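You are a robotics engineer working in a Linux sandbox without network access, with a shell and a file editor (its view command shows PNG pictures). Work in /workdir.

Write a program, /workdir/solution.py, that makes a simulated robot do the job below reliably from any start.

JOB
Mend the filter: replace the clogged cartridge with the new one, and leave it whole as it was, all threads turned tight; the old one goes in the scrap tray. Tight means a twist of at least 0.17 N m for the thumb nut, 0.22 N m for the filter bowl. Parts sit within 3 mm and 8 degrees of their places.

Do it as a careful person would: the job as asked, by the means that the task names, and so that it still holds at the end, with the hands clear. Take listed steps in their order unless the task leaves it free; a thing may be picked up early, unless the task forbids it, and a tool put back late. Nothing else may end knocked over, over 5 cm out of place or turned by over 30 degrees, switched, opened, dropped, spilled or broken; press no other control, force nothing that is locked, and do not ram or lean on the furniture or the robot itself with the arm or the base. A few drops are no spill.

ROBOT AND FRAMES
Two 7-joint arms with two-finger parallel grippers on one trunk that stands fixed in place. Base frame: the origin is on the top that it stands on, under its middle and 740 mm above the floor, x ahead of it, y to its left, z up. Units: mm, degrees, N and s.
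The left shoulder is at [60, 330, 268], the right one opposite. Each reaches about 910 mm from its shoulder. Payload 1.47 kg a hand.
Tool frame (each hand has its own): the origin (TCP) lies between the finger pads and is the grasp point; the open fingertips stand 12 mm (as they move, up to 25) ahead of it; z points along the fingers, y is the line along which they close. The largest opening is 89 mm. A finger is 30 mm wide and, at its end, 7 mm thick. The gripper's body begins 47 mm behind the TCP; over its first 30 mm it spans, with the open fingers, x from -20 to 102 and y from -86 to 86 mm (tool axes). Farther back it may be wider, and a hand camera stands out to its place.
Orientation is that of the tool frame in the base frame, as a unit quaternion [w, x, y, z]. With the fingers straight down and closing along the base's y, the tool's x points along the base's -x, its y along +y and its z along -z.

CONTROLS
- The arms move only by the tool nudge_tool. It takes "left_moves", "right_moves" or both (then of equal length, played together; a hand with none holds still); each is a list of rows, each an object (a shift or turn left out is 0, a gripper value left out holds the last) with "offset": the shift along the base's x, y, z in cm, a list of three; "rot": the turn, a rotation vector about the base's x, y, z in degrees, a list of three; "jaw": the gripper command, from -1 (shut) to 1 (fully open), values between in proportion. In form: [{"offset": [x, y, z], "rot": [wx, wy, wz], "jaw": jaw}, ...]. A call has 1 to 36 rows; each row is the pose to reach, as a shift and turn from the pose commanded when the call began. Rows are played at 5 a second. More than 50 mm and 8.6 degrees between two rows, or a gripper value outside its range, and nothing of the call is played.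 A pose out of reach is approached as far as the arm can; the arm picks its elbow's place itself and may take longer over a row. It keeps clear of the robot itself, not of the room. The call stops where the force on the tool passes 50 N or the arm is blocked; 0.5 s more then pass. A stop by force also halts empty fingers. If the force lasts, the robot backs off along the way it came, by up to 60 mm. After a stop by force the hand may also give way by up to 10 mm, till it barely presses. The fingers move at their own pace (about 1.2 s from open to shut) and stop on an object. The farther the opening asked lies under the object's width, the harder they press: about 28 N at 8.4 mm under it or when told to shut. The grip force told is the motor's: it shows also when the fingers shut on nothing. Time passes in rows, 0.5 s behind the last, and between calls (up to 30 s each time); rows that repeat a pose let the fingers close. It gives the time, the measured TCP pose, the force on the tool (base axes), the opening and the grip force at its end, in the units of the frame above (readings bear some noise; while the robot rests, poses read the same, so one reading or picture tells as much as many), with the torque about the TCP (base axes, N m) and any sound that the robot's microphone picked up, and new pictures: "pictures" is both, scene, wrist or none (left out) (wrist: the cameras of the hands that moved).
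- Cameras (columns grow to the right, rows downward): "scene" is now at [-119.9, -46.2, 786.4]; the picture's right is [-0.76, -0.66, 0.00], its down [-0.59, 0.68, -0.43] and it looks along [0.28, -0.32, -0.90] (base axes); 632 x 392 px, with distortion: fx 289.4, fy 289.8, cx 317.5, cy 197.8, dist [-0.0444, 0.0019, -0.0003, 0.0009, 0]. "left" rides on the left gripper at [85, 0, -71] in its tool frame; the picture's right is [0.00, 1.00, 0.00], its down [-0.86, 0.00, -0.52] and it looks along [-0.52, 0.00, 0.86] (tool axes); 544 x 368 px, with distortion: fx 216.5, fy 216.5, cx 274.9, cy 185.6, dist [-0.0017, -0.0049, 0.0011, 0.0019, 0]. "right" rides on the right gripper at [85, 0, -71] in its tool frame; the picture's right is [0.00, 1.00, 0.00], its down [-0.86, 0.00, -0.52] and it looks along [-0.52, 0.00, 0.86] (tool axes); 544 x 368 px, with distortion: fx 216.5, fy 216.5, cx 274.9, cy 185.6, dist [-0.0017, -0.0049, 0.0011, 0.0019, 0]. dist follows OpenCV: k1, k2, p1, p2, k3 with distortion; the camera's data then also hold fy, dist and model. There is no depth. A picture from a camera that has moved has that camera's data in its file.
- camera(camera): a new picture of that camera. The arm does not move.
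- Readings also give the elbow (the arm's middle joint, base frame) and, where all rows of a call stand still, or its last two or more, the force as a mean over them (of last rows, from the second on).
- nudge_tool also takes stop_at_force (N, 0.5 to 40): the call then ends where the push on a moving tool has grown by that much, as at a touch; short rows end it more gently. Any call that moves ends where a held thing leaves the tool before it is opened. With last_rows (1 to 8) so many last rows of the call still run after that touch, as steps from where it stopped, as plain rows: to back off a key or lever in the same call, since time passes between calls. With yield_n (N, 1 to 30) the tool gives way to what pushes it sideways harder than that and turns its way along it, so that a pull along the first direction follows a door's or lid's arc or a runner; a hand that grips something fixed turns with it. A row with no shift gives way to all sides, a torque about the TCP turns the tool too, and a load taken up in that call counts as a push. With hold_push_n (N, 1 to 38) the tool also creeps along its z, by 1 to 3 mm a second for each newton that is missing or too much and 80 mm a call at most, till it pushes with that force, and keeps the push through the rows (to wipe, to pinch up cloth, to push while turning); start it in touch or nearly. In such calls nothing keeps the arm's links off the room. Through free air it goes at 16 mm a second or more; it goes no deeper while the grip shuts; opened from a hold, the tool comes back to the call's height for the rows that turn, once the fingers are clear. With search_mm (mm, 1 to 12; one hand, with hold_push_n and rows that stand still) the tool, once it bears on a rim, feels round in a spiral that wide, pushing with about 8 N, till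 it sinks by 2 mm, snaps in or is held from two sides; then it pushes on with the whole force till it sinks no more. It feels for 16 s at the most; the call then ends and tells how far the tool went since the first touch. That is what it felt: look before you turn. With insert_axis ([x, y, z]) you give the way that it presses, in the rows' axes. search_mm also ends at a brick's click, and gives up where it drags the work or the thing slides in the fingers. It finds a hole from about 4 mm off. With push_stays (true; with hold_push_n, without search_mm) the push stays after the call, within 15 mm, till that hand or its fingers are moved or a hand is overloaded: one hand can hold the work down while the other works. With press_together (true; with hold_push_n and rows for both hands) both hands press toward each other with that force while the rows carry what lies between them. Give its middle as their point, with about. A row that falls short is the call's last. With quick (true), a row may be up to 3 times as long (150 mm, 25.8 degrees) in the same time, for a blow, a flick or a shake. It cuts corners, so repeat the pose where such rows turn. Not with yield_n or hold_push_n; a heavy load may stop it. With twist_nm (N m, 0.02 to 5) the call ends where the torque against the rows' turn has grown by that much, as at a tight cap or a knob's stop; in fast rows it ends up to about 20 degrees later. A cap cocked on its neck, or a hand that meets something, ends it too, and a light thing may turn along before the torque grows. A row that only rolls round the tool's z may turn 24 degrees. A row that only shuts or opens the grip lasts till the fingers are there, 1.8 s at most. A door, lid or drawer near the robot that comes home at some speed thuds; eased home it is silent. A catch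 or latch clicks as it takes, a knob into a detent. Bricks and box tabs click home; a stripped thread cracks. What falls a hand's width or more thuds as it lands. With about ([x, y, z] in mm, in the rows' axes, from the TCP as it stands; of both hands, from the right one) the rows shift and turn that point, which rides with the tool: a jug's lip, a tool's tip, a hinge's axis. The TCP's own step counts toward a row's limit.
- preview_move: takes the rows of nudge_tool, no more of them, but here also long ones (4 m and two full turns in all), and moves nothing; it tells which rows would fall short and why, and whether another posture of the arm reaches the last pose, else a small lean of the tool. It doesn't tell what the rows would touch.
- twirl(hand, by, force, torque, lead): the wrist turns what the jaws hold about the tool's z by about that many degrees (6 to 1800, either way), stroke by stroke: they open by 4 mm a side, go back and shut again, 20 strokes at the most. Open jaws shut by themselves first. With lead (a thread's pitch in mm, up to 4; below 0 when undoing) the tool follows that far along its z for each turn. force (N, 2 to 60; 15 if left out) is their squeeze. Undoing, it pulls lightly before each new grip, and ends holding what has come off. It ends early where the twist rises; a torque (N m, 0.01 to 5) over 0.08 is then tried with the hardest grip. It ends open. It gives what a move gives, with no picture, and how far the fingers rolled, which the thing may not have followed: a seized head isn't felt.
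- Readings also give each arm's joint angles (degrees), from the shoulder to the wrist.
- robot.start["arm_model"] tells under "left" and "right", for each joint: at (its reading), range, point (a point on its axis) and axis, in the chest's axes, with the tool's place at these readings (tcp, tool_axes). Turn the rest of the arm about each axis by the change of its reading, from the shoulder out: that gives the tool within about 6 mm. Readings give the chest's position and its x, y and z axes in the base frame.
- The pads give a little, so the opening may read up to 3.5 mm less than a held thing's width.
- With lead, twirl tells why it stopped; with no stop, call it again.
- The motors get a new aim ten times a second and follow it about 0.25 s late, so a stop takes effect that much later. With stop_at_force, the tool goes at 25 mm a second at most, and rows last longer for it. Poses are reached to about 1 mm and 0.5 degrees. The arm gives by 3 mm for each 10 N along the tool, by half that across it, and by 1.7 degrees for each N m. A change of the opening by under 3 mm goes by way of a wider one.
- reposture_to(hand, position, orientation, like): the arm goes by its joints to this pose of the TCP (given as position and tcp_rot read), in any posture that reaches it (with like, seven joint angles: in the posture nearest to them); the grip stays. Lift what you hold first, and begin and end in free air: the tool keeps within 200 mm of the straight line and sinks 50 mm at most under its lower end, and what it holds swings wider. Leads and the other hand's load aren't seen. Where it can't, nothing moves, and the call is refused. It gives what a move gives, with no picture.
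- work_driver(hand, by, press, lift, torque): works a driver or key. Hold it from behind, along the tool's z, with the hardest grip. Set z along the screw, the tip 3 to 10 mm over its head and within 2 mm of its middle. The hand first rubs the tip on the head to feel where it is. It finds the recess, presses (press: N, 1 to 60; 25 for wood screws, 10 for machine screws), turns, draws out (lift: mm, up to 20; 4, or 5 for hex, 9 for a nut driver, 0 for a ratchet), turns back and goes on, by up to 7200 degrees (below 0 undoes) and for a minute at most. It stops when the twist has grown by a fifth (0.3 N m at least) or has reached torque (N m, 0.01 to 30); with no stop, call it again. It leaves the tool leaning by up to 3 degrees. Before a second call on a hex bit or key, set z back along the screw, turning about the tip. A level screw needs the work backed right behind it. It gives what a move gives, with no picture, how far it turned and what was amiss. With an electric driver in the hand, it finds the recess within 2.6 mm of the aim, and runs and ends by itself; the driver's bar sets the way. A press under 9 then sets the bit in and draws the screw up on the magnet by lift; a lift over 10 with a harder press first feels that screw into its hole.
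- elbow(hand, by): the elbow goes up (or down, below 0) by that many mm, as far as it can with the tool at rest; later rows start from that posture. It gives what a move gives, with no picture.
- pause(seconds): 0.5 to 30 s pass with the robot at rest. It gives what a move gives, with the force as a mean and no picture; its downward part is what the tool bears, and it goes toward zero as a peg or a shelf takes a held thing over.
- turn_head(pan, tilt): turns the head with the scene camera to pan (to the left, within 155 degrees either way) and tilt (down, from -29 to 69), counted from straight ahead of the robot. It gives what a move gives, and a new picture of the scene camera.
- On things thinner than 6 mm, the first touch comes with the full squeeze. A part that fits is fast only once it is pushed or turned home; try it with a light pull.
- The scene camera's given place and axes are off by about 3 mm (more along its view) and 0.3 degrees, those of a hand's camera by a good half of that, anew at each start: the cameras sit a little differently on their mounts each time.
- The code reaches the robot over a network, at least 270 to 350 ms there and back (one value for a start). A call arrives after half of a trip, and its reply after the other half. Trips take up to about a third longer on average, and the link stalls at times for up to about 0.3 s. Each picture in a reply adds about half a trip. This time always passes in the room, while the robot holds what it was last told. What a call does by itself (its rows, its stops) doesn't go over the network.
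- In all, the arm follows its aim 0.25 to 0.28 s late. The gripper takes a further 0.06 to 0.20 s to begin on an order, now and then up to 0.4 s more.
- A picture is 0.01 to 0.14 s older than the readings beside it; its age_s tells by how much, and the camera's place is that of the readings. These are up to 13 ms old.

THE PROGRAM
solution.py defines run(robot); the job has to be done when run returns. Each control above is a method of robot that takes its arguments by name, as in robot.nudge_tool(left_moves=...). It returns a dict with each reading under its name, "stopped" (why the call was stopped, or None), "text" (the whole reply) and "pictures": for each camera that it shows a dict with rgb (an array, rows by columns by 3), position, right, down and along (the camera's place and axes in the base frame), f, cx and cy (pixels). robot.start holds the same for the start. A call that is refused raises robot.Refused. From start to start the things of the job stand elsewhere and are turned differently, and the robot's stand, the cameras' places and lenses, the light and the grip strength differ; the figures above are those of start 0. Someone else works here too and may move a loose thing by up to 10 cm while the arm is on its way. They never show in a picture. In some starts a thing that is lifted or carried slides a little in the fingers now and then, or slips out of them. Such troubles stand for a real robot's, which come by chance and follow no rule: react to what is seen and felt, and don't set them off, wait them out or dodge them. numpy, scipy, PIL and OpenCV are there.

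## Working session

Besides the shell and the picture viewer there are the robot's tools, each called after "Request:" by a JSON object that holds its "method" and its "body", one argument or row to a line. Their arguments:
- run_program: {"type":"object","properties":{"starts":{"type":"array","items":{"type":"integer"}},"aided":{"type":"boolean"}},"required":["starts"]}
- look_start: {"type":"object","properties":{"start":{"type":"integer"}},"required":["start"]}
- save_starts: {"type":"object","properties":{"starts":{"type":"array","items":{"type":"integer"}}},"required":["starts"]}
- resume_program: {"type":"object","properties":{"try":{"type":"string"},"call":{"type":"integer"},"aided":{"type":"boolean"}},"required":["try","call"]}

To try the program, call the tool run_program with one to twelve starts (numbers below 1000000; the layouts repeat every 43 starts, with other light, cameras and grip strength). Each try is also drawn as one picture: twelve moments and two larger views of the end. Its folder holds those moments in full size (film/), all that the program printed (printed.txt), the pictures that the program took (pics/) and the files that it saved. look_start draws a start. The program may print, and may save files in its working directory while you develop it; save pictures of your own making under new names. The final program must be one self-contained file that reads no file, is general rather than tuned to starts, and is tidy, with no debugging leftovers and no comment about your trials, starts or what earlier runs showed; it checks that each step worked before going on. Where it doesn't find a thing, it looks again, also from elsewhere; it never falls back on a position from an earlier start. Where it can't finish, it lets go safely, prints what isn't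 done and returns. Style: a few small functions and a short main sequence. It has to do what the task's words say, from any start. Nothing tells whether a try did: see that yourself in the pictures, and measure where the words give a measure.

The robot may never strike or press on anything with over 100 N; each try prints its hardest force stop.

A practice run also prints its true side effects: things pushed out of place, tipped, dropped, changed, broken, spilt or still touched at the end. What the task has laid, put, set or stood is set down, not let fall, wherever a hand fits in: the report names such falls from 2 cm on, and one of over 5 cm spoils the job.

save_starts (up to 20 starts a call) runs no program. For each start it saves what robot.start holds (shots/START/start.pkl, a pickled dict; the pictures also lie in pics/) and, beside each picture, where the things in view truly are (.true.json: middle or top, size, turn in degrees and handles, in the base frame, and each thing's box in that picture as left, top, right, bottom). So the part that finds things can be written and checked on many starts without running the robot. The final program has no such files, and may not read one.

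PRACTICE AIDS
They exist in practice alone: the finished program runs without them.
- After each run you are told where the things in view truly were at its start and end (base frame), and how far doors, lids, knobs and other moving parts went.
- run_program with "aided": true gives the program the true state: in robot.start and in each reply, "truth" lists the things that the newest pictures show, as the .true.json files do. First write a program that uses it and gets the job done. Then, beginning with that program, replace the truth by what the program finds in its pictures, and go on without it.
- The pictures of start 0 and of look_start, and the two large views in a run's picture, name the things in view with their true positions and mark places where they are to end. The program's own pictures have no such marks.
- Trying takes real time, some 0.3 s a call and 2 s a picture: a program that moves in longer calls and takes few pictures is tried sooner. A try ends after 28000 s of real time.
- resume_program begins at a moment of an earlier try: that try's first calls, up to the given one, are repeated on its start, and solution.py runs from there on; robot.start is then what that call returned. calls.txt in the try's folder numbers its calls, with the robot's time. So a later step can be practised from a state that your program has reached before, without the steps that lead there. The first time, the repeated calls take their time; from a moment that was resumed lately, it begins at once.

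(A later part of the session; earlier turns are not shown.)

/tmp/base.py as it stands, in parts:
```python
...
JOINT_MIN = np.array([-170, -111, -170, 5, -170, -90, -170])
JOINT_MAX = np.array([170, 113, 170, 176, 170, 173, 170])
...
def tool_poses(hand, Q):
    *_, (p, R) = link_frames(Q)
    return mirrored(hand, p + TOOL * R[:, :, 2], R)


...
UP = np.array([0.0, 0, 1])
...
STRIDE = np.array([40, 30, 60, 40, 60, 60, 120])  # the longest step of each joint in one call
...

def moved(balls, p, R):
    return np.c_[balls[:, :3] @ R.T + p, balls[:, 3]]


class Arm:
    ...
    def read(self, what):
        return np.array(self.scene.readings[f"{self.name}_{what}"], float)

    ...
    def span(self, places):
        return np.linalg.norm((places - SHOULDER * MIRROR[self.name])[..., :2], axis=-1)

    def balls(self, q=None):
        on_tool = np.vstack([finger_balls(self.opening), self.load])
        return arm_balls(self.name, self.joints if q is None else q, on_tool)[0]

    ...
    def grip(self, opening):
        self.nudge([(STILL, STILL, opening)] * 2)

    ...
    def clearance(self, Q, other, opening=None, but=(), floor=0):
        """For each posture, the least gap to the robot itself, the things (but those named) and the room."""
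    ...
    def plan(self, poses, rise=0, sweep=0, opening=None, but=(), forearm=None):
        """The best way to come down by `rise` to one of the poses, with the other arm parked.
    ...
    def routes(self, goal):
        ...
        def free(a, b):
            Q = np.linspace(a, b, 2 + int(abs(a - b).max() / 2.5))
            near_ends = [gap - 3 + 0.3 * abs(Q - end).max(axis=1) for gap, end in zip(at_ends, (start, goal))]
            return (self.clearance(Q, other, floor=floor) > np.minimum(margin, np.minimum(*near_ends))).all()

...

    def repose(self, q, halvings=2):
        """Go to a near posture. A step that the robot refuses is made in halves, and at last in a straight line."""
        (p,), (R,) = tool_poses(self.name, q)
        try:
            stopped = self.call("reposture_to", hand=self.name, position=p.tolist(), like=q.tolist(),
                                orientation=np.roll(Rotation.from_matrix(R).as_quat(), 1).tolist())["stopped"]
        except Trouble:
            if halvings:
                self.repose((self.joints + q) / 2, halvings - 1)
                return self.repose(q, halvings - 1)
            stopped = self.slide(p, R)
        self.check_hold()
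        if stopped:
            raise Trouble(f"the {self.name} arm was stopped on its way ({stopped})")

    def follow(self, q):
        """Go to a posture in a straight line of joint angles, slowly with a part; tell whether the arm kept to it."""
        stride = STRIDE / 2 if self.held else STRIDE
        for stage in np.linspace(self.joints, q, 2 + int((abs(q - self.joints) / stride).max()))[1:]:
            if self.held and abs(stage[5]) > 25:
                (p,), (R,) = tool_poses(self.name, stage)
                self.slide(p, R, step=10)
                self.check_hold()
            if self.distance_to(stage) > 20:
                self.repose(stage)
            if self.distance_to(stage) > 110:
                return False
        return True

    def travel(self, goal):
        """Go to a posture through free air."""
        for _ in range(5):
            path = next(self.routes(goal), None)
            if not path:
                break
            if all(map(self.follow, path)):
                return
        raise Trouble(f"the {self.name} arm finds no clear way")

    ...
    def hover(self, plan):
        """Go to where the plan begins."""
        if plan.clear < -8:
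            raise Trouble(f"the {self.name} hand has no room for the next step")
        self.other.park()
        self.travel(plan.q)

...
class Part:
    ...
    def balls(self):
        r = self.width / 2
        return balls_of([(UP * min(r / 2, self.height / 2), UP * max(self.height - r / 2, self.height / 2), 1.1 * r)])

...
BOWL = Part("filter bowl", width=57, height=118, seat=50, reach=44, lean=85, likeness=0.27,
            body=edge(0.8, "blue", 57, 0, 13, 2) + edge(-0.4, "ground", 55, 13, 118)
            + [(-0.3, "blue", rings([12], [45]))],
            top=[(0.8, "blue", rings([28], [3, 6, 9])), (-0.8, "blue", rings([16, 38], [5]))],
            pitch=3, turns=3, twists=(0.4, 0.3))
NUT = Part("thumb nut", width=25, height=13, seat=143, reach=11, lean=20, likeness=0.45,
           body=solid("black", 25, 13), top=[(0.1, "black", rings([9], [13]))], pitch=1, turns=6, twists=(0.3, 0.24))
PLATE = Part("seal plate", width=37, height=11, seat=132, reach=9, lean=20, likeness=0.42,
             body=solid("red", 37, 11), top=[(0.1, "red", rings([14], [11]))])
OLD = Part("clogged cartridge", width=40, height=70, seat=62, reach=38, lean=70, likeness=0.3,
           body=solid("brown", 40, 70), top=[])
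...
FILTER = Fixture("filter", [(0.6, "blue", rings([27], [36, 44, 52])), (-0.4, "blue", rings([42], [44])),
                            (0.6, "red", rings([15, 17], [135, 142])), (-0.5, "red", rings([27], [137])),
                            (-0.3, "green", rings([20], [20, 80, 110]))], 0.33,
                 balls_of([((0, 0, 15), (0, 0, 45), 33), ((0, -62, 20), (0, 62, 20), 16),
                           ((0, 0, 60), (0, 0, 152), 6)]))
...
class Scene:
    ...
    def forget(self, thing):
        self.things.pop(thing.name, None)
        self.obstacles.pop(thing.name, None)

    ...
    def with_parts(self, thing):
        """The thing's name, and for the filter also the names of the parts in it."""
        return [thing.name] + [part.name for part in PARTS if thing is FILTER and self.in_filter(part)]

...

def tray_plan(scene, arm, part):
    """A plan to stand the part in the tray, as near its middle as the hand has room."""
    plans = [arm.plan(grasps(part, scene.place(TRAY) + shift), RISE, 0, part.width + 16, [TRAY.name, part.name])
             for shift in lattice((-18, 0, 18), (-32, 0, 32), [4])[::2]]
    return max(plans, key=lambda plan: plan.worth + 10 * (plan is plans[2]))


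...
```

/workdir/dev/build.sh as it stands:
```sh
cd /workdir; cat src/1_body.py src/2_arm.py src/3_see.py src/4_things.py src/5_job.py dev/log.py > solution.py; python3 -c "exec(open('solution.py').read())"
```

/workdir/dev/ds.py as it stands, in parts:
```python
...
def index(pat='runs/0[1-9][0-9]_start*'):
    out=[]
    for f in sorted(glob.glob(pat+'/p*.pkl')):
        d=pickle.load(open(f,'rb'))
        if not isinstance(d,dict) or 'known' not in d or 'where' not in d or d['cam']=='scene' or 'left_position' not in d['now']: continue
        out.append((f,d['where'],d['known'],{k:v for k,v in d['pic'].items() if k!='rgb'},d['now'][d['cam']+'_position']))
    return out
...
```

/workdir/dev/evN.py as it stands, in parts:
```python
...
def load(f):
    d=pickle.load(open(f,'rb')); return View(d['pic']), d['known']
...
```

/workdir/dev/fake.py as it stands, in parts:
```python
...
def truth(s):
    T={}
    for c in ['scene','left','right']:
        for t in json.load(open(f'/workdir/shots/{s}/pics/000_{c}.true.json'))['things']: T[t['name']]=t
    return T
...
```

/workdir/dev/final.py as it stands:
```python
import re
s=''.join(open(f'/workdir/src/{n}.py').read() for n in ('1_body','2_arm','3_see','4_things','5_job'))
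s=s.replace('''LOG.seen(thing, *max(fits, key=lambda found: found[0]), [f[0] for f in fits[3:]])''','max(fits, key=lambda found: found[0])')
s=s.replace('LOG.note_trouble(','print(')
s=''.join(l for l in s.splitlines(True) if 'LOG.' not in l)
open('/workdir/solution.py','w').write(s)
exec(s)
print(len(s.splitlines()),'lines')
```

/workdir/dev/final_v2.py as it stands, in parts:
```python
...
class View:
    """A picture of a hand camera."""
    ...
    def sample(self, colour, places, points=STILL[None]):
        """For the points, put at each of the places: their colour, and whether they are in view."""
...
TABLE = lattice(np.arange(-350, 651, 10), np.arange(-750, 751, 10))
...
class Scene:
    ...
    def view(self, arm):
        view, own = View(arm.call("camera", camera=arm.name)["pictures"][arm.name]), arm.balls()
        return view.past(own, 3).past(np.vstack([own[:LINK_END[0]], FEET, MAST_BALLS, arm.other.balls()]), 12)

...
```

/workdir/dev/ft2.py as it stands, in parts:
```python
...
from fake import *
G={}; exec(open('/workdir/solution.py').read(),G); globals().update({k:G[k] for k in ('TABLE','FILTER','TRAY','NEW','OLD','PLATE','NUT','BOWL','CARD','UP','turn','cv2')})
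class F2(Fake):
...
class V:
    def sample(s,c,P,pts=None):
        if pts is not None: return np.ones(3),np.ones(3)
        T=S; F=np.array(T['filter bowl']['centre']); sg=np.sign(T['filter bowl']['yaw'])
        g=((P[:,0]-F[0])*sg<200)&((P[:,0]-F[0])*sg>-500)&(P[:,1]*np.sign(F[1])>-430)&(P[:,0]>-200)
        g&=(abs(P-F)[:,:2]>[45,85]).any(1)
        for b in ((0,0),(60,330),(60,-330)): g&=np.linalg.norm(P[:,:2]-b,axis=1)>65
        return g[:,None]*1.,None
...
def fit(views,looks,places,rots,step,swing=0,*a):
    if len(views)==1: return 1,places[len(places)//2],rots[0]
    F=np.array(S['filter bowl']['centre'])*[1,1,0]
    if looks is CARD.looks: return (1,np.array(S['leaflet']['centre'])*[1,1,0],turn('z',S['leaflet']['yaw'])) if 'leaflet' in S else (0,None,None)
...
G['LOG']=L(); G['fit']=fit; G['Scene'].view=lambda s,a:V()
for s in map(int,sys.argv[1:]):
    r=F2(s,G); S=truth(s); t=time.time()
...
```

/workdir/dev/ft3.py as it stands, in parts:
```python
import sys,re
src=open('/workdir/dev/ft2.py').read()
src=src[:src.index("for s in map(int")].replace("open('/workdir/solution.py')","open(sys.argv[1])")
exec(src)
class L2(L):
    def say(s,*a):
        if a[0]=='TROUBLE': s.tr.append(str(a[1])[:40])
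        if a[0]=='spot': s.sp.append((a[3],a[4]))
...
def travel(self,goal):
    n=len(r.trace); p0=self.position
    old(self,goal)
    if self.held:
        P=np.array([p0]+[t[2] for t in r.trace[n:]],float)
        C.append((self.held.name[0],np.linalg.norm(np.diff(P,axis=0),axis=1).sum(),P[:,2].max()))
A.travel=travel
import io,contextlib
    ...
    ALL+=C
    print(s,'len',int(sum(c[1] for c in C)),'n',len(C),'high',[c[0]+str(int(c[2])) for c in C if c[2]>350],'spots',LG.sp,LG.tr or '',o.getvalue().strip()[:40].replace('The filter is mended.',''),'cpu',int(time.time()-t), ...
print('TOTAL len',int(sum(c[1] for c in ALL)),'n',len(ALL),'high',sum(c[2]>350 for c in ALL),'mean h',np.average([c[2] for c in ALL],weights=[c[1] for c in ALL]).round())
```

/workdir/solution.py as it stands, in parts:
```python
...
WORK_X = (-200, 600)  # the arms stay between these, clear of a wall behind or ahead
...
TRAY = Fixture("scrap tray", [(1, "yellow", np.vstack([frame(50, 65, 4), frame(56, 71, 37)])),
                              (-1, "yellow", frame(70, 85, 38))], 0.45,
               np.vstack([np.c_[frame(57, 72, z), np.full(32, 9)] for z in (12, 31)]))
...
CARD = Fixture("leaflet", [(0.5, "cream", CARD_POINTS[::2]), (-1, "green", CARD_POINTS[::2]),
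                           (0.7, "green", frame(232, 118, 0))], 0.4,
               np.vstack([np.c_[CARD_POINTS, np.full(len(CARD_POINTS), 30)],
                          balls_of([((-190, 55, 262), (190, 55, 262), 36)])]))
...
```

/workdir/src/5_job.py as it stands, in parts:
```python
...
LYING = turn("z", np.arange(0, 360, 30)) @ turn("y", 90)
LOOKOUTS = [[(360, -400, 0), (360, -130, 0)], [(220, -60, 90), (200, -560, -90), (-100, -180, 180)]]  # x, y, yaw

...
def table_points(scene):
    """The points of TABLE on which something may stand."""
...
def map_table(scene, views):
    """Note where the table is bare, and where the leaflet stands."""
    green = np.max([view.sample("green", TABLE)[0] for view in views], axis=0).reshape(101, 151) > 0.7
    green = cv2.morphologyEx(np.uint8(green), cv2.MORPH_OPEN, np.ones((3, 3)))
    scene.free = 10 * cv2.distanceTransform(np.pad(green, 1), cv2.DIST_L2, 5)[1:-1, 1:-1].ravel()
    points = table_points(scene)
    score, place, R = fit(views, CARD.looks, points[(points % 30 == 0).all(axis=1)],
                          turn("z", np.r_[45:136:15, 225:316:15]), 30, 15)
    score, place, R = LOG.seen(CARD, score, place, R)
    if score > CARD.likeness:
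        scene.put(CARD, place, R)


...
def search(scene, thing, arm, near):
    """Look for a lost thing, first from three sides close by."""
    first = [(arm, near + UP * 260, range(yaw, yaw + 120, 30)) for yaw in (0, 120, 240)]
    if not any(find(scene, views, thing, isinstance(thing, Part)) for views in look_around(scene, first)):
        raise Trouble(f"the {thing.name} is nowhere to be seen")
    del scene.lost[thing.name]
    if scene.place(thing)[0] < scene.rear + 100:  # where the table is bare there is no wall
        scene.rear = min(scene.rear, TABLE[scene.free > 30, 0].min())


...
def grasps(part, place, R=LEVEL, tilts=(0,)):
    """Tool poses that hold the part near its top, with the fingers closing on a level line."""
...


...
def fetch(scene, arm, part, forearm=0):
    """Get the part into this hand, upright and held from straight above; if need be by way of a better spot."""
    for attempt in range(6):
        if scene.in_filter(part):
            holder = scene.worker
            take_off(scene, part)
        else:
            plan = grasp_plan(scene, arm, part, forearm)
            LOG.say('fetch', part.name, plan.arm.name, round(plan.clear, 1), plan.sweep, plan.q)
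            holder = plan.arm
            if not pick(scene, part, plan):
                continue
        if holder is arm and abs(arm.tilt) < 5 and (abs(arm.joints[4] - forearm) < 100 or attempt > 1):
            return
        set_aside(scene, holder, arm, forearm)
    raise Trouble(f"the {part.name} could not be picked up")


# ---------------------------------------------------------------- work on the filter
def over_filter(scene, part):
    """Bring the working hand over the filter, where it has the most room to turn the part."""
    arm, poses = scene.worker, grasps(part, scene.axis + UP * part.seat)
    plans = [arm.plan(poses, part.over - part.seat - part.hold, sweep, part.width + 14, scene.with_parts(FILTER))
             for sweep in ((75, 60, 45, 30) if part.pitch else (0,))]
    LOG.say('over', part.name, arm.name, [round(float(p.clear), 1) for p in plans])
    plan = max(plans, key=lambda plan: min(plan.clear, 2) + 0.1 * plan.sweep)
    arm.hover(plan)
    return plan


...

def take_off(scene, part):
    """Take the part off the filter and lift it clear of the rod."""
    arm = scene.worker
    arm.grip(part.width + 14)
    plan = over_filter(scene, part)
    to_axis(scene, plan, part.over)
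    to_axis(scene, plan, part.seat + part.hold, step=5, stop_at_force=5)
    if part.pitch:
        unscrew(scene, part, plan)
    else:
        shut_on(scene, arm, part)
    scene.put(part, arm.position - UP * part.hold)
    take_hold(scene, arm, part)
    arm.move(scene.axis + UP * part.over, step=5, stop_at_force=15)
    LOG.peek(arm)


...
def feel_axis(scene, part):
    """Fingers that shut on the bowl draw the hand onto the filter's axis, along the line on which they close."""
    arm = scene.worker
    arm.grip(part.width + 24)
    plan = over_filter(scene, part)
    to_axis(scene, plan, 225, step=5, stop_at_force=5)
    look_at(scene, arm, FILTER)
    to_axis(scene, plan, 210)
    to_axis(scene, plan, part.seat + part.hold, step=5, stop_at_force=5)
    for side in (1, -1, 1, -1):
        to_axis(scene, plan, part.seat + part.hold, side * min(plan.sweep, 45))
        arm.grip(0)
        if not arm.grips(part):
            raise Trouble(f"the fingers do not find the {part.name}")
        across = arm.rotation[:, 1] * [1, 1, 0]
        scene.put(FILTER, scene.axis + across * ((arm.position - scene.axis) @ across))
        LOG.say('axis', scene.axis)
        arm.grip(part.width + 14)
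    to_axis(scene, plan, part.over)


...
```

```bash
cd /workdir; sh dev/build.sh; cp solution.py /tmp/base.py; python3 dev/final.py; cat > dev/ft4.py <<'E'
import sys,re
src=open('/workdir/dev/ft2.py').read()
src=src[:src.index("for s in map(int")].replace("open('/workdir/solution.py')","open(sys.argv[1])")
exec(src)
for s in map(int,sys.argv[2:]):
    r=F2(s,G); S=truth(s); sc=G['Scene'](r); G['survey'](sc,None)
    for p in (BOWL,NUT,PLATE): sc.forget(p)
    out=[]
    for arm in sc.arms.values():
        pl=arm.plan(G['grasps'](OLD,sc.axis+UP*OLD.seat),OLD.over-OLD.seat-OLD.hold,0,OLD.width+14,sc.with_parts(FILTER))
        tp=G['tray_plan'](sc,arm,OLD)
        out.append('%s%s span %d filt %.0f/%.0f %s tray %.0f/%.0f %s'%(arm.name[0],'*'*(arm is sc.worker),arm.span(sc.axis),pl.clear,pl.worth,np.round(pl.q).astype(int).tolist() if pl.q is not None and arm is not sc.worker else '',tp.clear,tp.worth,np.round(tp.q).astype(int).tolist() if tp.q is not None and arm is not sc.worker else ''))
    print(s,sc.axis[:2].astype(int),' | '.join(out),flush=True)
E
export OMP_NUM_THREADS=1; (python3 dev/ft4.py /tmp/base.py $(seq 0 14) > /tmp/d1.txt 2>&1 & python3 dev/ft4.py /tmp/base.py $(seq 15 29) > /tmp/d2.txt 2>&1; wait); cat /tmp/d1.txt /tmp/d2.txt | sed 's/, /,/g'
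```

```text
1183 lines
0 [   0 -170] l* span 503 filt 28/42  tray -inf/-inf  | r span 170 filt 28/0 [-159,-61,-39,145,146,-89,20] tray 46/8 [-11,52,-134,151,-144,-74,70]
1 [150 180] l span 174 filt 42/29 [124,-85,-31,153,-32,107,10] tray 61/47 [72,5,7,116,-1,59,20] | r* span 517 filt 44/47  tray 43/37 
2 [150 180] l span 174 filt 45/29 [124,-85,-31,153,-32,107,10] tray 61/47 [72,5,7,116,-1,59,20] | r* span 517 filt 44/47  tray 43/37 
3 [100 170] l span 164 filt 35/27 [143,-88,-30,154,-32,110,10] tray 31/7 [20,55,-134,153,-143,-76,0] | r* span 501 filt 33/44  tray -inf/-inf 
4 [   0 -170] l* span 503 filt 28/42  tray -inf/-inf  | r span 170 filt 28/0 [-159,-61,-39,145,146,-89,20] tray 46/8 [-11,52,-134,151,-144,-74,70]
5 [ 350 -220] l* span 621 filt 60/47  tray -inf/-inf  | r span 310 filt 49/46 [40,-34,-16,141,-10,72,30] tray 71/40 [104,23,-144,141,15,59,30]
6 [   0 -170] l* span 503 filt 28/42  tray -inf/-inf  | r span 170 filt 28/0 [-159,-61,-39,145,146,-89,20] tray 46/8 [-11,52,-134,151,-144,-74,70]
7 [100 170] l span 164 filt 35/27 [143,-88,-30,154,-32,110,10] tray 31/7 [20,55,-134,153,-143,-76,0] | r* span 501 filt 33/44  tray -inf/-inf 
8 [150 180] l span 174 filt 45/29 [124,-85,-31,153,-32,107,10] tray 61/47 [72,5,7,116,-1,59,20] | r* span 517 filt 44/47  tray 43/37 
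9 [   0 -170] l* span 503 filt 28/42  tray -inf/-inf  | r span 170 filt 28/0 [-159,-61,-39,145,146,-89,20] tray 46/8 [-11,52,-134,151,-144,-74,70]
10 [ 100 -170] l* span 501 filt 33/41  tray -inf/-inf  | r span 164 filt 35/28 [143,-88,-30,154,-32,110,10] tray 43/7 [20,55,-134,153,-143,-76,80]
11 [   0 -170] l* span 503 filt 28/42  tray -inf/-inf  | r span 170 filt 28/0 [-159,-61,-39,145,146,-89,20] tray 46/8 [-11,52,-134,151,-144,-74,70]
12 [ 150 -220] l* span 557 filt 9/26  tray -inf/-inf  | r span 142 filt 9/-15 [116,-50,-29,146,158,-81,0] tray 42/36 [-71,-48,3,161,2,67,30]
13 [150 180] l span 174 filt 45/29 [124,-85,-31,153,-32,107,10] tray 61/47 [72,5,7,116,-1,59,20] | r* span 517 filt 44/47  tray 43/37 
14 [150 220] l span 142 filt 9/-12 [116,-50,-29,146,158,-81,0] tray 42/33 [-71,-48,3,161,2,67,-10] | r* span 557 filt 9/28  tray -inf/-inf 
15 [ 150 -180] l* span 517 filt 33/44  tray 40/26  | r span 174 filt 45/30 [124,-85,-31,153,-32,107,10] tray 61/49 [72,5,7,116,-1,59,20]
16 [ 150 -180] l* span 517 filt 33/44  tray 40/26  | r span 174 filt 45/30 [124,-85,-31,153,-32,107,10] tray 61/49 [72,5,7,116,-1,59,20]
17 [100 170] l span 164 filt 35/27 [143,-88,-30,154,-32,110,10] tray 31/7 [20,55,-134,153,-143,-76,0] | r* span 501 filt 33/44  tray -inf/-inf 
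18 [100 170] l span 164 filt 35/27 [143,-88,-30,154,-32,110,10] tray 31/7 [20,55,-134,153,-143,-76,0] | r* span 501 filt 33/44  tray -inf/-inf 
19 [ 150 -180] l* span 517 filt 33/44  tray 40/26  | r span 174 filt 45/30 [124,-85,-31,153,-32,107,10] tray 61/49 [72,5,7,116,-1,59,20]
20 [ 150 -180] l* span 517 filt 33/44  tray 40/26  | r span 174 filt 45/30 [124,-85,-31,153,-32,107,10] tray 61/49 [72,5,7,116,-1,59,20]
21 [ 150 -180] l* span 517 filt 33/44  tray 40/26  | r span 174 filt 45/30 [124,-85,-31,153,-32,107,10] tray 61/49 [72,5,7,116,-1,59,20]
22 [150 180] l span 174 filt 45/29 [124,-85,-31,153,-32,107,10] tray 61/47 [72,5,7,116,-1,59,20] | r* span 517 filt 44/47  tray 43/37 
23 [150 220] l span 142 filt 9/-12 [116,-50,-29,146,158,-81,0] tray 42/33 [-71,-48,3,161,2,67,-10] | r* span 557 filt 9/28  tray -inf/-inf 
24 [ 200 -220] l* span 567 filt 47/43  tray -inf/-inf  | r span 178 filt 48/31 [104,-85,-31,153,-33,108,10] tray 57/41 [-62,-42,4,158,3,64,40]
25 [  50 -170] l* span 500 filt 29/42  tray -inf/-inf  | r span 160 filt 27/1 [159,-47,-32,144,157,-79,-100] tray 37/6 [1,58,-135,154,-142,-78,80]
26 [ 150 -180] l* span 517 filt 33/44  tray 40/26  | r span 174 filt 45/30 [124,-85,-31,153,-32,107,10] tray 61/49 [72,5,7,116,-1,59,20]
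27 [   0 -170] l* span 503 filt 28/42  tray -inf/-inf  | r span 170 filt 28/0 [-159,-61,-39,145,146,-89,20] tray 46/8 [-11,52,-134,151,-144,-74,70]
28 [   0 -170] l* span 503 filt 28/42  tray -inf/-inf  | r span 170 filt 28/0 [-159,-61,-39,145,146,-89,20] tray 46/8 [-11,52,-134,151,-144,-74,70]
29 [   0 -170] l* span 503 filt 28/42  tray -inf/-inf  | r span 170 filt 28/0 [-159,-61,-39,145,146,-89,20] tray 46/8 [-11,52,-134,151,-144,-74,70]
```

```bash
cd /workdir; python3 - <<'E'
p='src/2_arm.py'; s=open(p).read()
a='''def moved(balls, p, R):
'''
s=s.replace(a,'''def between(a, b, stride):
    """Postures on the straight line from a to b, no farther apart than the stride."""
    return np.linspace(a, b, 2 + int((abs(a - b) / stride).max()))


'''+a)
a='''            Q = np.linspace(a, b, 2 + int(abs(a - b).max() / 2.5))
'''
assert a in s
s=s.replace(a,'''            Q = between(a, b, 2.5)
''')
a='''        stride = STRIDE / 2 if self.held else STRIDE
        for stage in np.linspace(self.joints, q, 2 + int((abs(q - self.joints) / stride).max()))[1:]:
'''
assert a in s
s=s.replace(a,'''        for stage in between(self.joints, q, STRIDE / 2 if self.held else STRIDE)[1:]:
''')
a='''    def repose(self, q, halvings=2):
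'''
s=s.replace(a,'''    def eased(self, path):
        """The path in short steps, drawn as low and straight as there is room: a part that slips does not fall far."""
        Q = np.vstack([self.joints, *(between(a, b, STRIDE / 2.5)[1:] for a, b in zip([self.joints] + path, path))])
        other, low = self.other.balls(), self.scene.floor + self.held.hold + 15

        def room(i, q):
            steps = np.vstack([between(Q[i - 1], q, 4), between(q, Q[i + 1], 4)])
            return self.clearance(steps, other, floor=self.scene.floor).min()

        for i in list(range(1, len(Q) - 1)) * 12:
            options = np.vstack([Q[i], np.clip(self.random.normal(Q[i], 3, (300, 7)), JOINT_MIN + 5, JOINT_MAX - 5)])
            (p, R), (ends, _) = tool_poses(self.name, options), tool_poses(self.name, Q[[i - 1, i + 1]])
            cost = (abs(p[:, 2] - low) + 100 * R[:, 2, 2] + ((p[:, None] - ends) ** 2).sum(axis=(1, 2)) / 150
                    + (((options[:, None] - Q[[i - 1, i + 1]]) / STRIDE) ** 2).sum(axis=(1, 2)) * 150)
            least = min(30, room(i, Q[i]))
            Q[i] = next((options[j] for j in cost.argsort()[:4] if not j or room(i, options[j]) >= least), Q[i])
        return Q[1:]

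'''+a)
a='''            if all(map(self.follow, path)):
'''
assert a in s
s=s.replace(a,'''            if all(map(self.follow, self.eased(path) if self.held else path)):
''')
open(p,'w').write(s)

p='src/5_job.py'; s=open(p).read()
def rep(a,b,n=1):
    global s
    assert s.count(a)==n,(a,s.count(a))
    s=s.replace(a,b)
rep('''            holder = scene.worker
            take_off(scene, part)
''','''            holder = arm if filter_plan(scene, arm, part, forearm).worth > 20 else scene.worker
            take_off(scene, holder, part)
''')
rep('''def over_filter(scene, part):
    """Bring the working hand over the filter, where it has the most room to turn the part."""
    arm, poses = scene.worker, grasps(part, scene.axis + UP * part.seat)
    plans = [arm.plan(poses, part.over - part.seat - part.hold, sweep, part.width + 14, scene.with_parts(FILTER))
             for sweep in ((75, 60, 45, 30) if part.pitch else (0,))]
    LOG.say('over', part.name, arm.name, [round(float(p.clear), 1) for p in plans])
    plan = max(plans, key=lambda plan: min(plan.clear, 2) + 0.1 * plan.sweep)
    arm.hover(plan)
    return plan
''','''def filter_plan(scene, arm, part, forearm=None):
    """A plan to hold the part in the filter, with as much room to turn it as can be had."""
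    poses, rise = grasps(part, scene.axis + UP * part.seat), part.over - part.seat - part.hold
    plans = [arm.plan(poses, rise, sweep, part.width + 14, scene.with_parts(FILTER), forearm)
             for sweep in ((75, 60, 45, 30) if part.pitch else (0,))]
    LOG.say('over', part.name, arm.name, [round(float(p.clear), 1) for p in plans])
    return max(plans, key=lambda plan: min(plan.clear, 2) + 0.1 * plan.sweep)


def over_filter(scene, arm, part):
    plan = filter_plan(scene, arm, part)
    arm.hover(plan)
    return plan
''')
rep('''def take_off(scene, part):
    """Take the part off the filter and lift it clear of the rod."""
    arm = scene.worker
    arm.grip(part.width + 14)
    plan = over_filter(scene, part)
''','''def take_off(scene, arm, part):
    """Take the part off the filter and lift it clear of the rod."""
    arm.grip(part.width + 14)
    plan = over_filter(scene, arm, part)
''')
rep('''    arm.grip(part.width + 24)
    plan = over_filter(scene, part)
''','''    arm.grip(part.width + 24)
    plan = over_filter(scene, arm, part)
''')
rep('''        take_off(scene, part)
        set_aside''','''        take_off(scene, scene.worker, part)
        set_aside''')
rep('''    plan = over_filter(scene, part)
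    lower_onto''','''    plan = over_filter(scene, scene.worker, part)
    lower_onto''')
rep('(-100, -180, 180)]]','(-60, -180, 180)]]')
open(p,'w').write(s)

p='dev/ft3.py'; s=open(p).read()
rep("C.append((self.held.name[0],np.linalg.norm(np.diff(P,axis=0),axis=1).sum(),P[:,2].max()))","""F=S['filter bowl']['centre']; sg=np.sign(S['filter bowl']['yaw']); M=(P[1:]+P[:-1])/2; dl=np.linalg.norm(np.diff(P,axis=0),axis=1)
        edge=np.minimum(200-(M[:,0]-F[0])*sg,M[:,1]*np.sign(F[1])+430)
        C.append((self.held.name[0],dl.sum(),P[:,2].max(),dl@(M[:,2]>320),dl@(edge<25),len(dl)))""")
rep("'spots',LG.sp,","'hi/edge',[int(sum(c[i] for c in C)) for i in (3,4,5)],")
open(p,'w').write(s)
E
sh dev/build.sh; cp solution.py /tmp/v2.py; python3 dev/final.py; cp dev/final_v2.py solution.py
export OMP_NUM_THREADS=1; (python3 dev/ft3.py /tmp/base.py 5 0 17 24 > /tmp/c1.txt 2>&1 & python3 dev/ft3.py /tmp/v2.py 5 0 17 24 > /tmp/c2.txt 2>&1; wait); cat /tmp/c1.txt /tmp/c2.txt
```

```text
1208 lines
5 len 3644 n 9 high [] hi/edge [273, 0, 53]   cpu 101
0 len 4967 n 9 high ['f420', 'c448', 'c470'] hi/edge [1751, 1523, 83]   cpu 122
17 len 6352 n 10 high ['t517', 's629', 'c420', 'c409', 's420', 't389'] hi/edge [3710, 0, 76]   cpu 138
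24 len 2543 n 9 high [] hi/edge [0, 389, 57]   cpu 59
TOTAL len 17507 n 37 high 9 mean h 368.0
5 len 2406 n 8 high [] hi/edge [0, 0, 48]   cpu 100
0 len 4157 n 9 high [] hi/edge [0, 1215, 118]   cpu 140
17 len 3463 n 9 high ['s393', 's373'] hi/edge [376, 0, 95]   cpu 108
24 len 1781 n 8 high [] hi/edge [0, 0, 70]   cpu 61
TOTAL len 11809 n 34 high 2 mean h 271.0
```

```bash
cd /workdir; sed -i "s/^A.travel=travel/A.travel=travel; import os/; s/^        F=S\['filter bowl'\]/        if os.environ.get('V'): print(self.name,self.held.name,P[::2].astype(int).tolist(),[t[3] for t in r.trace[n::2]],r.trace[-1][1],file=sys.stderr)\n&/" dev/ft3.py; export OMP_NUM_THREADS=1; (V=1 python3 dev/ft3.py /tmp/v2.py 0 > /tmp/c1.txt 2>&1 & V=1 python3 dev/ft3.py /tmp/v2.py 10 > /tmp/c2.txt 2>&1; wait); cat /tmp/c1.txt /tmp/c2.txt | sed 's/, /,/g'
```

```text
left filter bowl [[0,-169,304],[14,-163,302],[9,-168,310],[17,-145,295],[41,-166,317],[58,-163,315],[71,-160,311],[87,-157,320],[109,-132,290],[99,-102,246],[120,-101,245],[130,-110,230]] [5,13,13,16,12,12,11,13,12,12,4] [-14,26,104,120,-27,69,-18]
left thumb nut [[0,-169,202],[-67,-180,182],[-98,-187,180],[-119,-195,177],[-130,-220,162]] [2,4,3,3] [57,52,75,92,-52,78,19]
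left seal plate [[0,-169,200],[92,-160,182],[111,-181,264],[76,-203,282],[0,-213,248],[-38,-213,245],[-56,-183,180],[-78,-168,176],[-90,-160,161]] [7,11,24,17,12,3,2,0] [40,46,83,110,-49,72,-80]
left clogged cartridge [[0,-169,258],[117,-63,216],[138,-17,205],[129,64,207],[94,90,206],[31,139,205],[-9,140,205],[-37,145,206],[-90,140,191]] [8,5,7,4,4,6,3,2,0] [131,-47,-2,161,-2,66,-90]
right clogged cartridge [[-89,139,190],[40,129,203],[90,121,205],[172,69,205],[269,33,239],[384,-62,245],[463,-245,254],[417,-426,208],[390,-537,203],[354,-642,206],[313,-731,205],[287,-798,201],[269,-836,205],[214,-842,203],[166,-798,204],[57,-674,205],[0,-500,195]] [7,15,23,58,70,75,58,47,31,29,35,41,46,38,29,6] [-3,46,-136,150,-148,-70,-1]
left new cartridge [[108,78,190],[99,34,205],[75,-67,219],[18,-146,252]] [5,7,5,0] [89,5,8,105,-1,69,77]
left seal plate [[-90,-159,161],[0,-170,200]] [0] [26,46,90,109,-48,77,-70]
left thumb nut [[-130,-220,161],[-125,-189,176],[-110,-178,177],[-67,-168,206],[0,-170,203]] [7,15,13,13,0] [30,23,75,111,-25,65,-85]
left filter bowl [[130,-110,230],[74,-125,245],[45,-158,290]] [4,4,0] [26,22,83,98,-22,80,-87]
0 len 4157 n 9 high [] hi/edge [0,1215,118]   cpu 153
TOTAL len 4157 n 9 high 0 mean h 264.0
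left filter bowl [[99,-169,304],[171,-205,246],[188,-207,245],[191,-200,237],[193,-196,246],[183,-160,244],[170,-132,243],[174,-113,228],[127,-115,242],[47,-126,246],[-40,-200,230]] [4,4,8,8,11,18,28,42,25,11,0] [44,29,69,99,-28,73,-80]
left thumb nut [[100,-169,202],[220,-70,162]] [0,0] [159,32,-97,129,37,61,140]
left seal plate [[99,-169,200],[157,-81,175],[174,-33,176],[180,-14,177],[188,6,176],[220,60,161]] [5,6,6,4,0] [61,-26,-1,153,-1,53,120]
right clogged cartridge [[99,-169,258],[121,-171,248],[119,-151,247],[140,-139,233],[140,-109,206],[137,-81,206],[159,-35,208],[162,-22,205],[157,37,204],[147,70,202],[138,91,195],[133,100,194],[128,111,205],[110,130,191]] [12,14,19,14,18,22,28,28,21,19,16,12,0] [0,18,89,121,-21,60,20]
right clogged cartridge [[109,130,190],[161,176,205],[219,215,207],[258,251,207],[296,277,206],[377,262,203],[388,196,207],[401,33,206],[398,-66,204],[373,-183,206],[332,-281,205],[269,-382,206],[191,-452,205],[148,-482,198],[100,-500,195]] [9,16,25,33,42,48,38,28,16,15,23,22,8,0] [20,55,-134,153,-143,-76,60]
left new cartridge [[182,-267,189]] [19] [84,34,-23,80,34,73,73]
left new cartridge [[220,-270,190],[180,-253,268],[149,-229,274],[123,-201,273],[100,-170,259]] [2,4,4,1] [116,6,-32,106,3,69,123]
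left seal plate [[220,60,161],[140,-92,178]] [4,0] [61,8,26,113,-4,60,128]
left thumb nut [[220,-69,161],[194,-90,178],[165,-105,178],[138,-122,180],[100,-170,203]] [1,3,3,0] [-26,-26,102,111,28,66,85]
left filter bowl [[-39,-199,230],[-8,-169,244],[38,-128,260],[63,-134,294],[76,-151,297],[100,-170,304]] [1,4,5,2,2] [-22,-28,90,98,29,83,84]
10 len 3422 n 10 high [] hi/edge [0,806,118]   cpu 102
TOTAL len 3422 n 10 high 0 mean h 236.0
```

```bash
cd /workdir; cat > dev/rear.py <<'E'
import sys,glob,pickle
exec(open('/workdir/dev/final_v2.py').read())
class Sc: 
    def put(s,*a): pass
for d in sorted(sum([glob.glob(a) for a in sys.argv[1:]],[])):
    P=[pickle.load(open(f,'rb')) for f in sorted(glob.glob(d+'/p0[0-5]*.pkl'))]
    P=[p for p in P if 'survey' in p['where']]
    views=[View(p['pic']) for p in P]
    green = np.max([view.sample("green", TABLE)[0] for view in views], axis=0).reshape(101, 151) > 0.7
    green = cv2.morphologyEx(np.uint8(green), cv2.MORPH_OPEN, np.ones((3, 3)))
    free = 10 * cv2.distanceTransform(np.pad(green, 1), cv2.DIST_L2, 5)[1:-1, 1:-1].ravel()
    t=P[-1]['known']['filter bowl']
    print(d[5:],len(P),t['centre'][:2],t['yaw'],TABLE[free>30].min(0)[:2],TABLE[free>30].max(0)[:2])
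E
python3 dev/rear.py 'runs/039*' 'runs/041*' 'runs/033*'
```

```text
033_start45 4 [150.0, 180.0] 90.0 [-320. -390.] [320. 720.]
033_start47 4 [0.0, -170.0] 90.0 [-320. -720.] [180. 400.]
033_start48 4 [350.0, -220.0] 90.0 [-120. -720.] [490. 350.]
033_start50 4 [100.0, 170.0] -90.0 [ -70. -400.] [500. 720.]
033_start53 4 [100.0, -170.0] 90.0 [-320. -720.] [270. 400.]
033_start54 4 [0.0, -170.0] 90.0 [-320. -720.] [180. 400.]
033_start56 4 [150.0, 180.0] 90.0 [-320. -380.] [320. 720.]
033_start59 4 [150.0, -180.0] -90.0 [ -10. -720.] [500. 390.]
033_start60 4 [100.0, 170.0] -90.0 [ -70. -400.] [500. 720.]
033_start61 4 [100.0, 170.0] -90.0 [ -70. -400.] [490. 720.]
033_start64 4 [150.0, -180.0] -90.0 [ -10. -720.] [500. 390.]
033_start65 4 [150.0, 180.0] 90.0 [-320. -390.] [320. 720.]
039_start103 4 [100.0, 170.0] -90.0 [ -50. -390.] [500. 720.]
039_start123 4 [150.0, 220.0] -90.0 [ -10. -340.] [500. 720.]
039_start23 4 [150.0, 220.0] -90.0 [ -20. -340.] [500. 720.]
039_start25 4 [50.0, -170.0] 90.0 [-320. -720.] [230. 400.]
039_start26 4 [150.0, -180.0] -90.0 [   0. -720.] [500. 380.]
039_start27 4 [0.0, -170.0] 90.0 [-320. -720.] [180. 400.]
039_start28 4 [0.0, -170.0] 90.0 [-320. -720.] [180. 400.]
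039_start29 4 [0.0, -170.0] 90.0 [-320. -720.] [180. 400.]
039_start57 4 [150.0, 220.0] -90.0 [ -20. -340.] [490. 720.]
039_start74 4 [100.0, 170.0] -90.0 [ -50. -400.] [500. 720.]
039_start79 4 [100.0, 170.0] -90.0 [ -50. -400.] [500. 720.]
039_start91 4 [350.0, -220.0] 90.0 [-120. -720.] [500. 350.]
041_start263 4 [350.0, -220.0] 90.0 [-120. -720.] [490. 350.]
041_start41 4 [0.0, -170.0] 90.0 [-320. -720.] [180. 400.]
041_start42 4 [0.0, -170.0] 90.0 [-320. -720.] [180. 400.]
```

```bash
cd /workdir; python3 - <<'E'
p='src/5_job.py'; s=open(p).read()
def rep(a,b,n=1):
    global s
    assert s.count(a)==n,(a,s.count(a))
    s=s.replace(a,b)
rep('''    if scene.place(thing)[0] < scene.rear + 100:  # where the table is bare there is no wall
        scene.rear = min(scene.rear, TABLE[scene.free > 30, 0].min())
''','')
rep('''    points = table_points(scene)
    score, place, R = fit(views, CARD''','''    points = table_points(scene)
    scene.rear = min(WORK_X[0], TABLE[scene.free > 30, 0].min())  # where the table is bare there is no wall
    score, place, R = fit(views, CARD''')
open(p,'w').write(s)
E
sed -i 's/&(P\[:,0\]>-200)//' dev/ft2.py; sh dev/build.sh; cp solution.py /tmp/v3.py; cp dev/final_v2.py solution.py;  export OMP_NUM_THREADS=1; (V=1 python3 dev/ft3.py /tmp/v3.py 0 28 > /tmp/c1.txt 2>&1 & V=1 python3 dev/ft3.py /tmp/v3.py 10 25 > /tmp/c2.txt 2>&1; wait); cat /tmp/c1.txt /tmp/c2.txt | grep "clogged\|len" | sed 's/, /,/g'
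```

```text
left clogged cartridge [[0,-169,258],[165,-2,205],[218,91,207],[241,202,207],[238,305,208],[203,376,205],[168,433,205],[72,490,204],[39,491,204],[-29,472,205],[-110,378,206],[-125,309,206],[-140,250,191]] [9,22,26,33,32,28,20,17,13,12,9,0] [-160,-66,-34,162,-32,81,-90]
right clogged cartridge [[-139,250,190],[-157,293,205],[-177,375,208],[-185,393,247],[-100,381,422],[173,263,458],[266,42,211],[294,-157,201],[267,-250,204],[234,-342,206],[195,-413,205],[149,-460,203],[93,-489,205],[46,-503,205],[0,-500,195]] [12,25,36,70,83,43,28,35,43,44,41,32,21,10,0] [-20,61,-132,153,-139,-81,-20]
0 len 5646 n 9 high ['s386','c523'] hi/edge [832,1578,136]   cpu 138
left clogged cartridge [[0,-169,258],[173,-9,206],[218,88,205],[240,178,204],[252,277,206],[224,368,207],[149,461,206],[113,470,205],[46,490,206],[-52,446,206],[-75,421,207],[-143,305,205],[-140,240,191]] [10,23,28,30,30,27,26,20,20,16,10,4,0] [-159,-67,-37,161,-34,82,-110]
right clogged cartridge [[-140,240,190],[-159,296,207],[-171,350,206],[-151,397,333],[34,335,470],[231,144,345],[284,-112,208],[293,-269,202],[260,-358,201],[242,-392,206],[183,-451,206],[122,-484,206],[62,-495,205],[0,-500,195]] [15,30,50,83,77,29,31,37,41,36,27,15,0] [-11,52,-134,151,-144,-74,-10]
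28 len 5728 n 9 high ['c528'] hi/edge [694,1930,140]   cpu 150
TOTAL len 11374 n 18 high 3 mean h 343.0
right clogged cartridge [[99,-169,258],[138,-179,254],[169,-212,206],[192,-236,206],[210,-267,206],[219,-316,205],[224,-357,205],[224,-397,207],[209,-434,205],[182,-469,205],[148,-501,207],[118,-532,195]] [0,7,5,6,9,8,4,4,3,3,0] [-17,-78,-42,161,-41,93,10]
10 len 2310 n 9 high [] hi/edge [0,0,82]   cpu 74
left clogged cartridge [[49,-170,258],[98,-146,219],[110,-147,207],[123,-148,206],[130,-138,207],[142,-133,206],[151,-117,206],[160,-101,206],[174,-92,205],[185,-82,205],[206,-70,206]] [5,12,11,12,13,12,12,12,8,6,0] [-33,26,108,130,-29,62,152]
right clogged cartridge [[210,-59,190],[254,-216,206],[266,-277,206],[221,-420,206],[177,-466,206],[111,-499,206]] [2,5,4,5,5,0] [-37,-84,-43,161,-43,98,-30]
25 len 2523 n 9 high [] hi/edge [0,378,78]   cpu 87
TOTAL len 4834 n 18 high 0 mean h 246.0
```

```bash
cd /workdir; cmp solution.py dev/final_v2.py && echo "solution.py = tested final v2"; cat > dev/ft5.py <<'E'
import sys,re
src=open('/workdir/dev/ft2.py').read()
src=src[:src.index("for s in map(int")].replace("open('/workdir/solution.py')","open(sys.argv[1])")
exec(src)
for s in map(int,sys.argv[2:]):
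    r=F2(s,G); S=truth(s); sc=G['Scene'](r); G['survey'](sc,None)
    for p in (BOWL,NUT,PLATE): sc.forget(p)
    arm=sc.worker.other
    print(s,sc.axis,sc.rear,'leaflet',S.get('leaflet',{}).get('centre'))
    for fa in (-140,-40,0,40,140):
        pl=arm.plan(G['grasps'](OLD,sc.axis+UP*OLD.seat),OLD.over-OLD.seat-OLD.hold,0,OLD.width+14,sc.with_parts(FILTER),fa)
        tp=arm.plan(G['grasps'](OLD,sc.place(TRAY)+[0,0,4]),135,0,OLD.width+16,[TRAY.name,OLD.name],fa)
        print('  ',fa,'filt %.0f/%.0f'%(pl.clear,pl.worth),np.round(pl.q).astype(int).tolist(),'tray %.0f/%.0f'%(tp.clear,tp.worth),np.round(tp.q).astype(int).tolist(),flush=True)
E
export OMP_NUM_THREADS=1; (python3 dev/ft5.py /tmp/v3.py 0 25 > /tmp/d1.txt 2>&1 & python3 dev/ft5.py /tmp/v3.py 3 14 > /tmp/d2.txt 2>&1; wait); cat /tmp/d1.txt /tmp/d2.txt | sed 's/, /,/g'
```

```text
solution.py = tested final v2
0 [   0. -170.    0.] -320.0 leaflet None
   -140 filt 28/19 [-161,62,-140,145,-146,-90,60] tray 43/34 [-2,45,-137,150,-149,-69,0]
   -40 filt 28/8 [-161,62,-140,145,-146,-90,60] tray 46/22 [-11,52,-134,151,-144,-74,70]
   0 filt 28/0 [-159,-61,-39,145,146,-89,20] tray 41/12 [-20,-60,-48,153,139,-80,20]
   40 filt 28/14 [-159,-61,-39,145,146,-89,20] tray 41/26 [-20,-60,-48,153,139,-80,20]
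   140 filt 26/30 [157,-37,-26,141,164,-74,80] tray 41/38 [-38,-44,-43,150,150,-68,0]
25 [  50. -170.    0.] -320.0 leaflet None
   -140 filt 29/26 [-148,45,-149,143,-158,-78,90] tray 37/32 [21,43,-141,151,-152,-67,100]
   -40 filt 29/9 [-148,45,-149,143,-158,-78,90] tray 37/20 [1,58,-135,154,-142,-78,80]
   0 filt 27/1 [159,-47,-32,144,157,-79,-100] tray 32/10 [-2,-64,-46,155,139,-82,20]
   40 filt 27/15 [159,-47,-32,144,157,-79,-100] tray 32/24 [-2,-64,-46,155,139,-82,20]
   140 filt 27/32 [159,-47,-32,144,157,-79,-100] tray 33/37 [-31,-41,-38,151,154,-66,-10]
3 [100. 170.   0.] -200 leaflet [360.0,-172.0,133.0]
   -140 filt 26/24 [-158,41,-151,142,-161,-76,20] tray 31/33 [40,40,-141,150,-154,-66,20]
   -40 filt 35/29 [143,-88,-30,154,-32,110,10] tray 31/21 [20,55,-134,153,-143,-76,0]
   0 filt 35/27 [143,-88,-30,154,-32,110,10] tray 31/7 [20,55,-134,153,-143,-76,0]
   40 filt 33/20 [139,-45,-33,143,157,-78,-100] tray 35/19 [-21,-37,-35,149,157,-64,-20]
   140 filt 33/37 [139,-45,-33,143,157,-78,-100] tray 35/37 [-21,-37,-35,149,157,-64,-20]
14 [150. 220.   0.] -200 leaflet [416.0,-133.0,133.0]
   -140 filt 9/7 [153,56,-148,148,-154,-85,70] tray 72/38 [33,34,-124,139,-149,-65,-10]
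   -40 filt 9/-8 [153,56,-148,148,-154,-85,70] tray 43/32 [-56,-49,-10,161,-8,68,0]
   0 filt 9/-12 [116,-50,-29,146,158,-81,0] tray 42/33 [-71,-48,3,161,2,67,-10]
   40 filt 9/2 [116,-50,-29,146,158,-81,0] tray 42/31 [-71,-48,3,161,2,67,-10]
   140 filt 9/19 [116,-50,-29,146,158,-81,0] tray 56/40 [16,-39,-58,140,145,-68,0]
```

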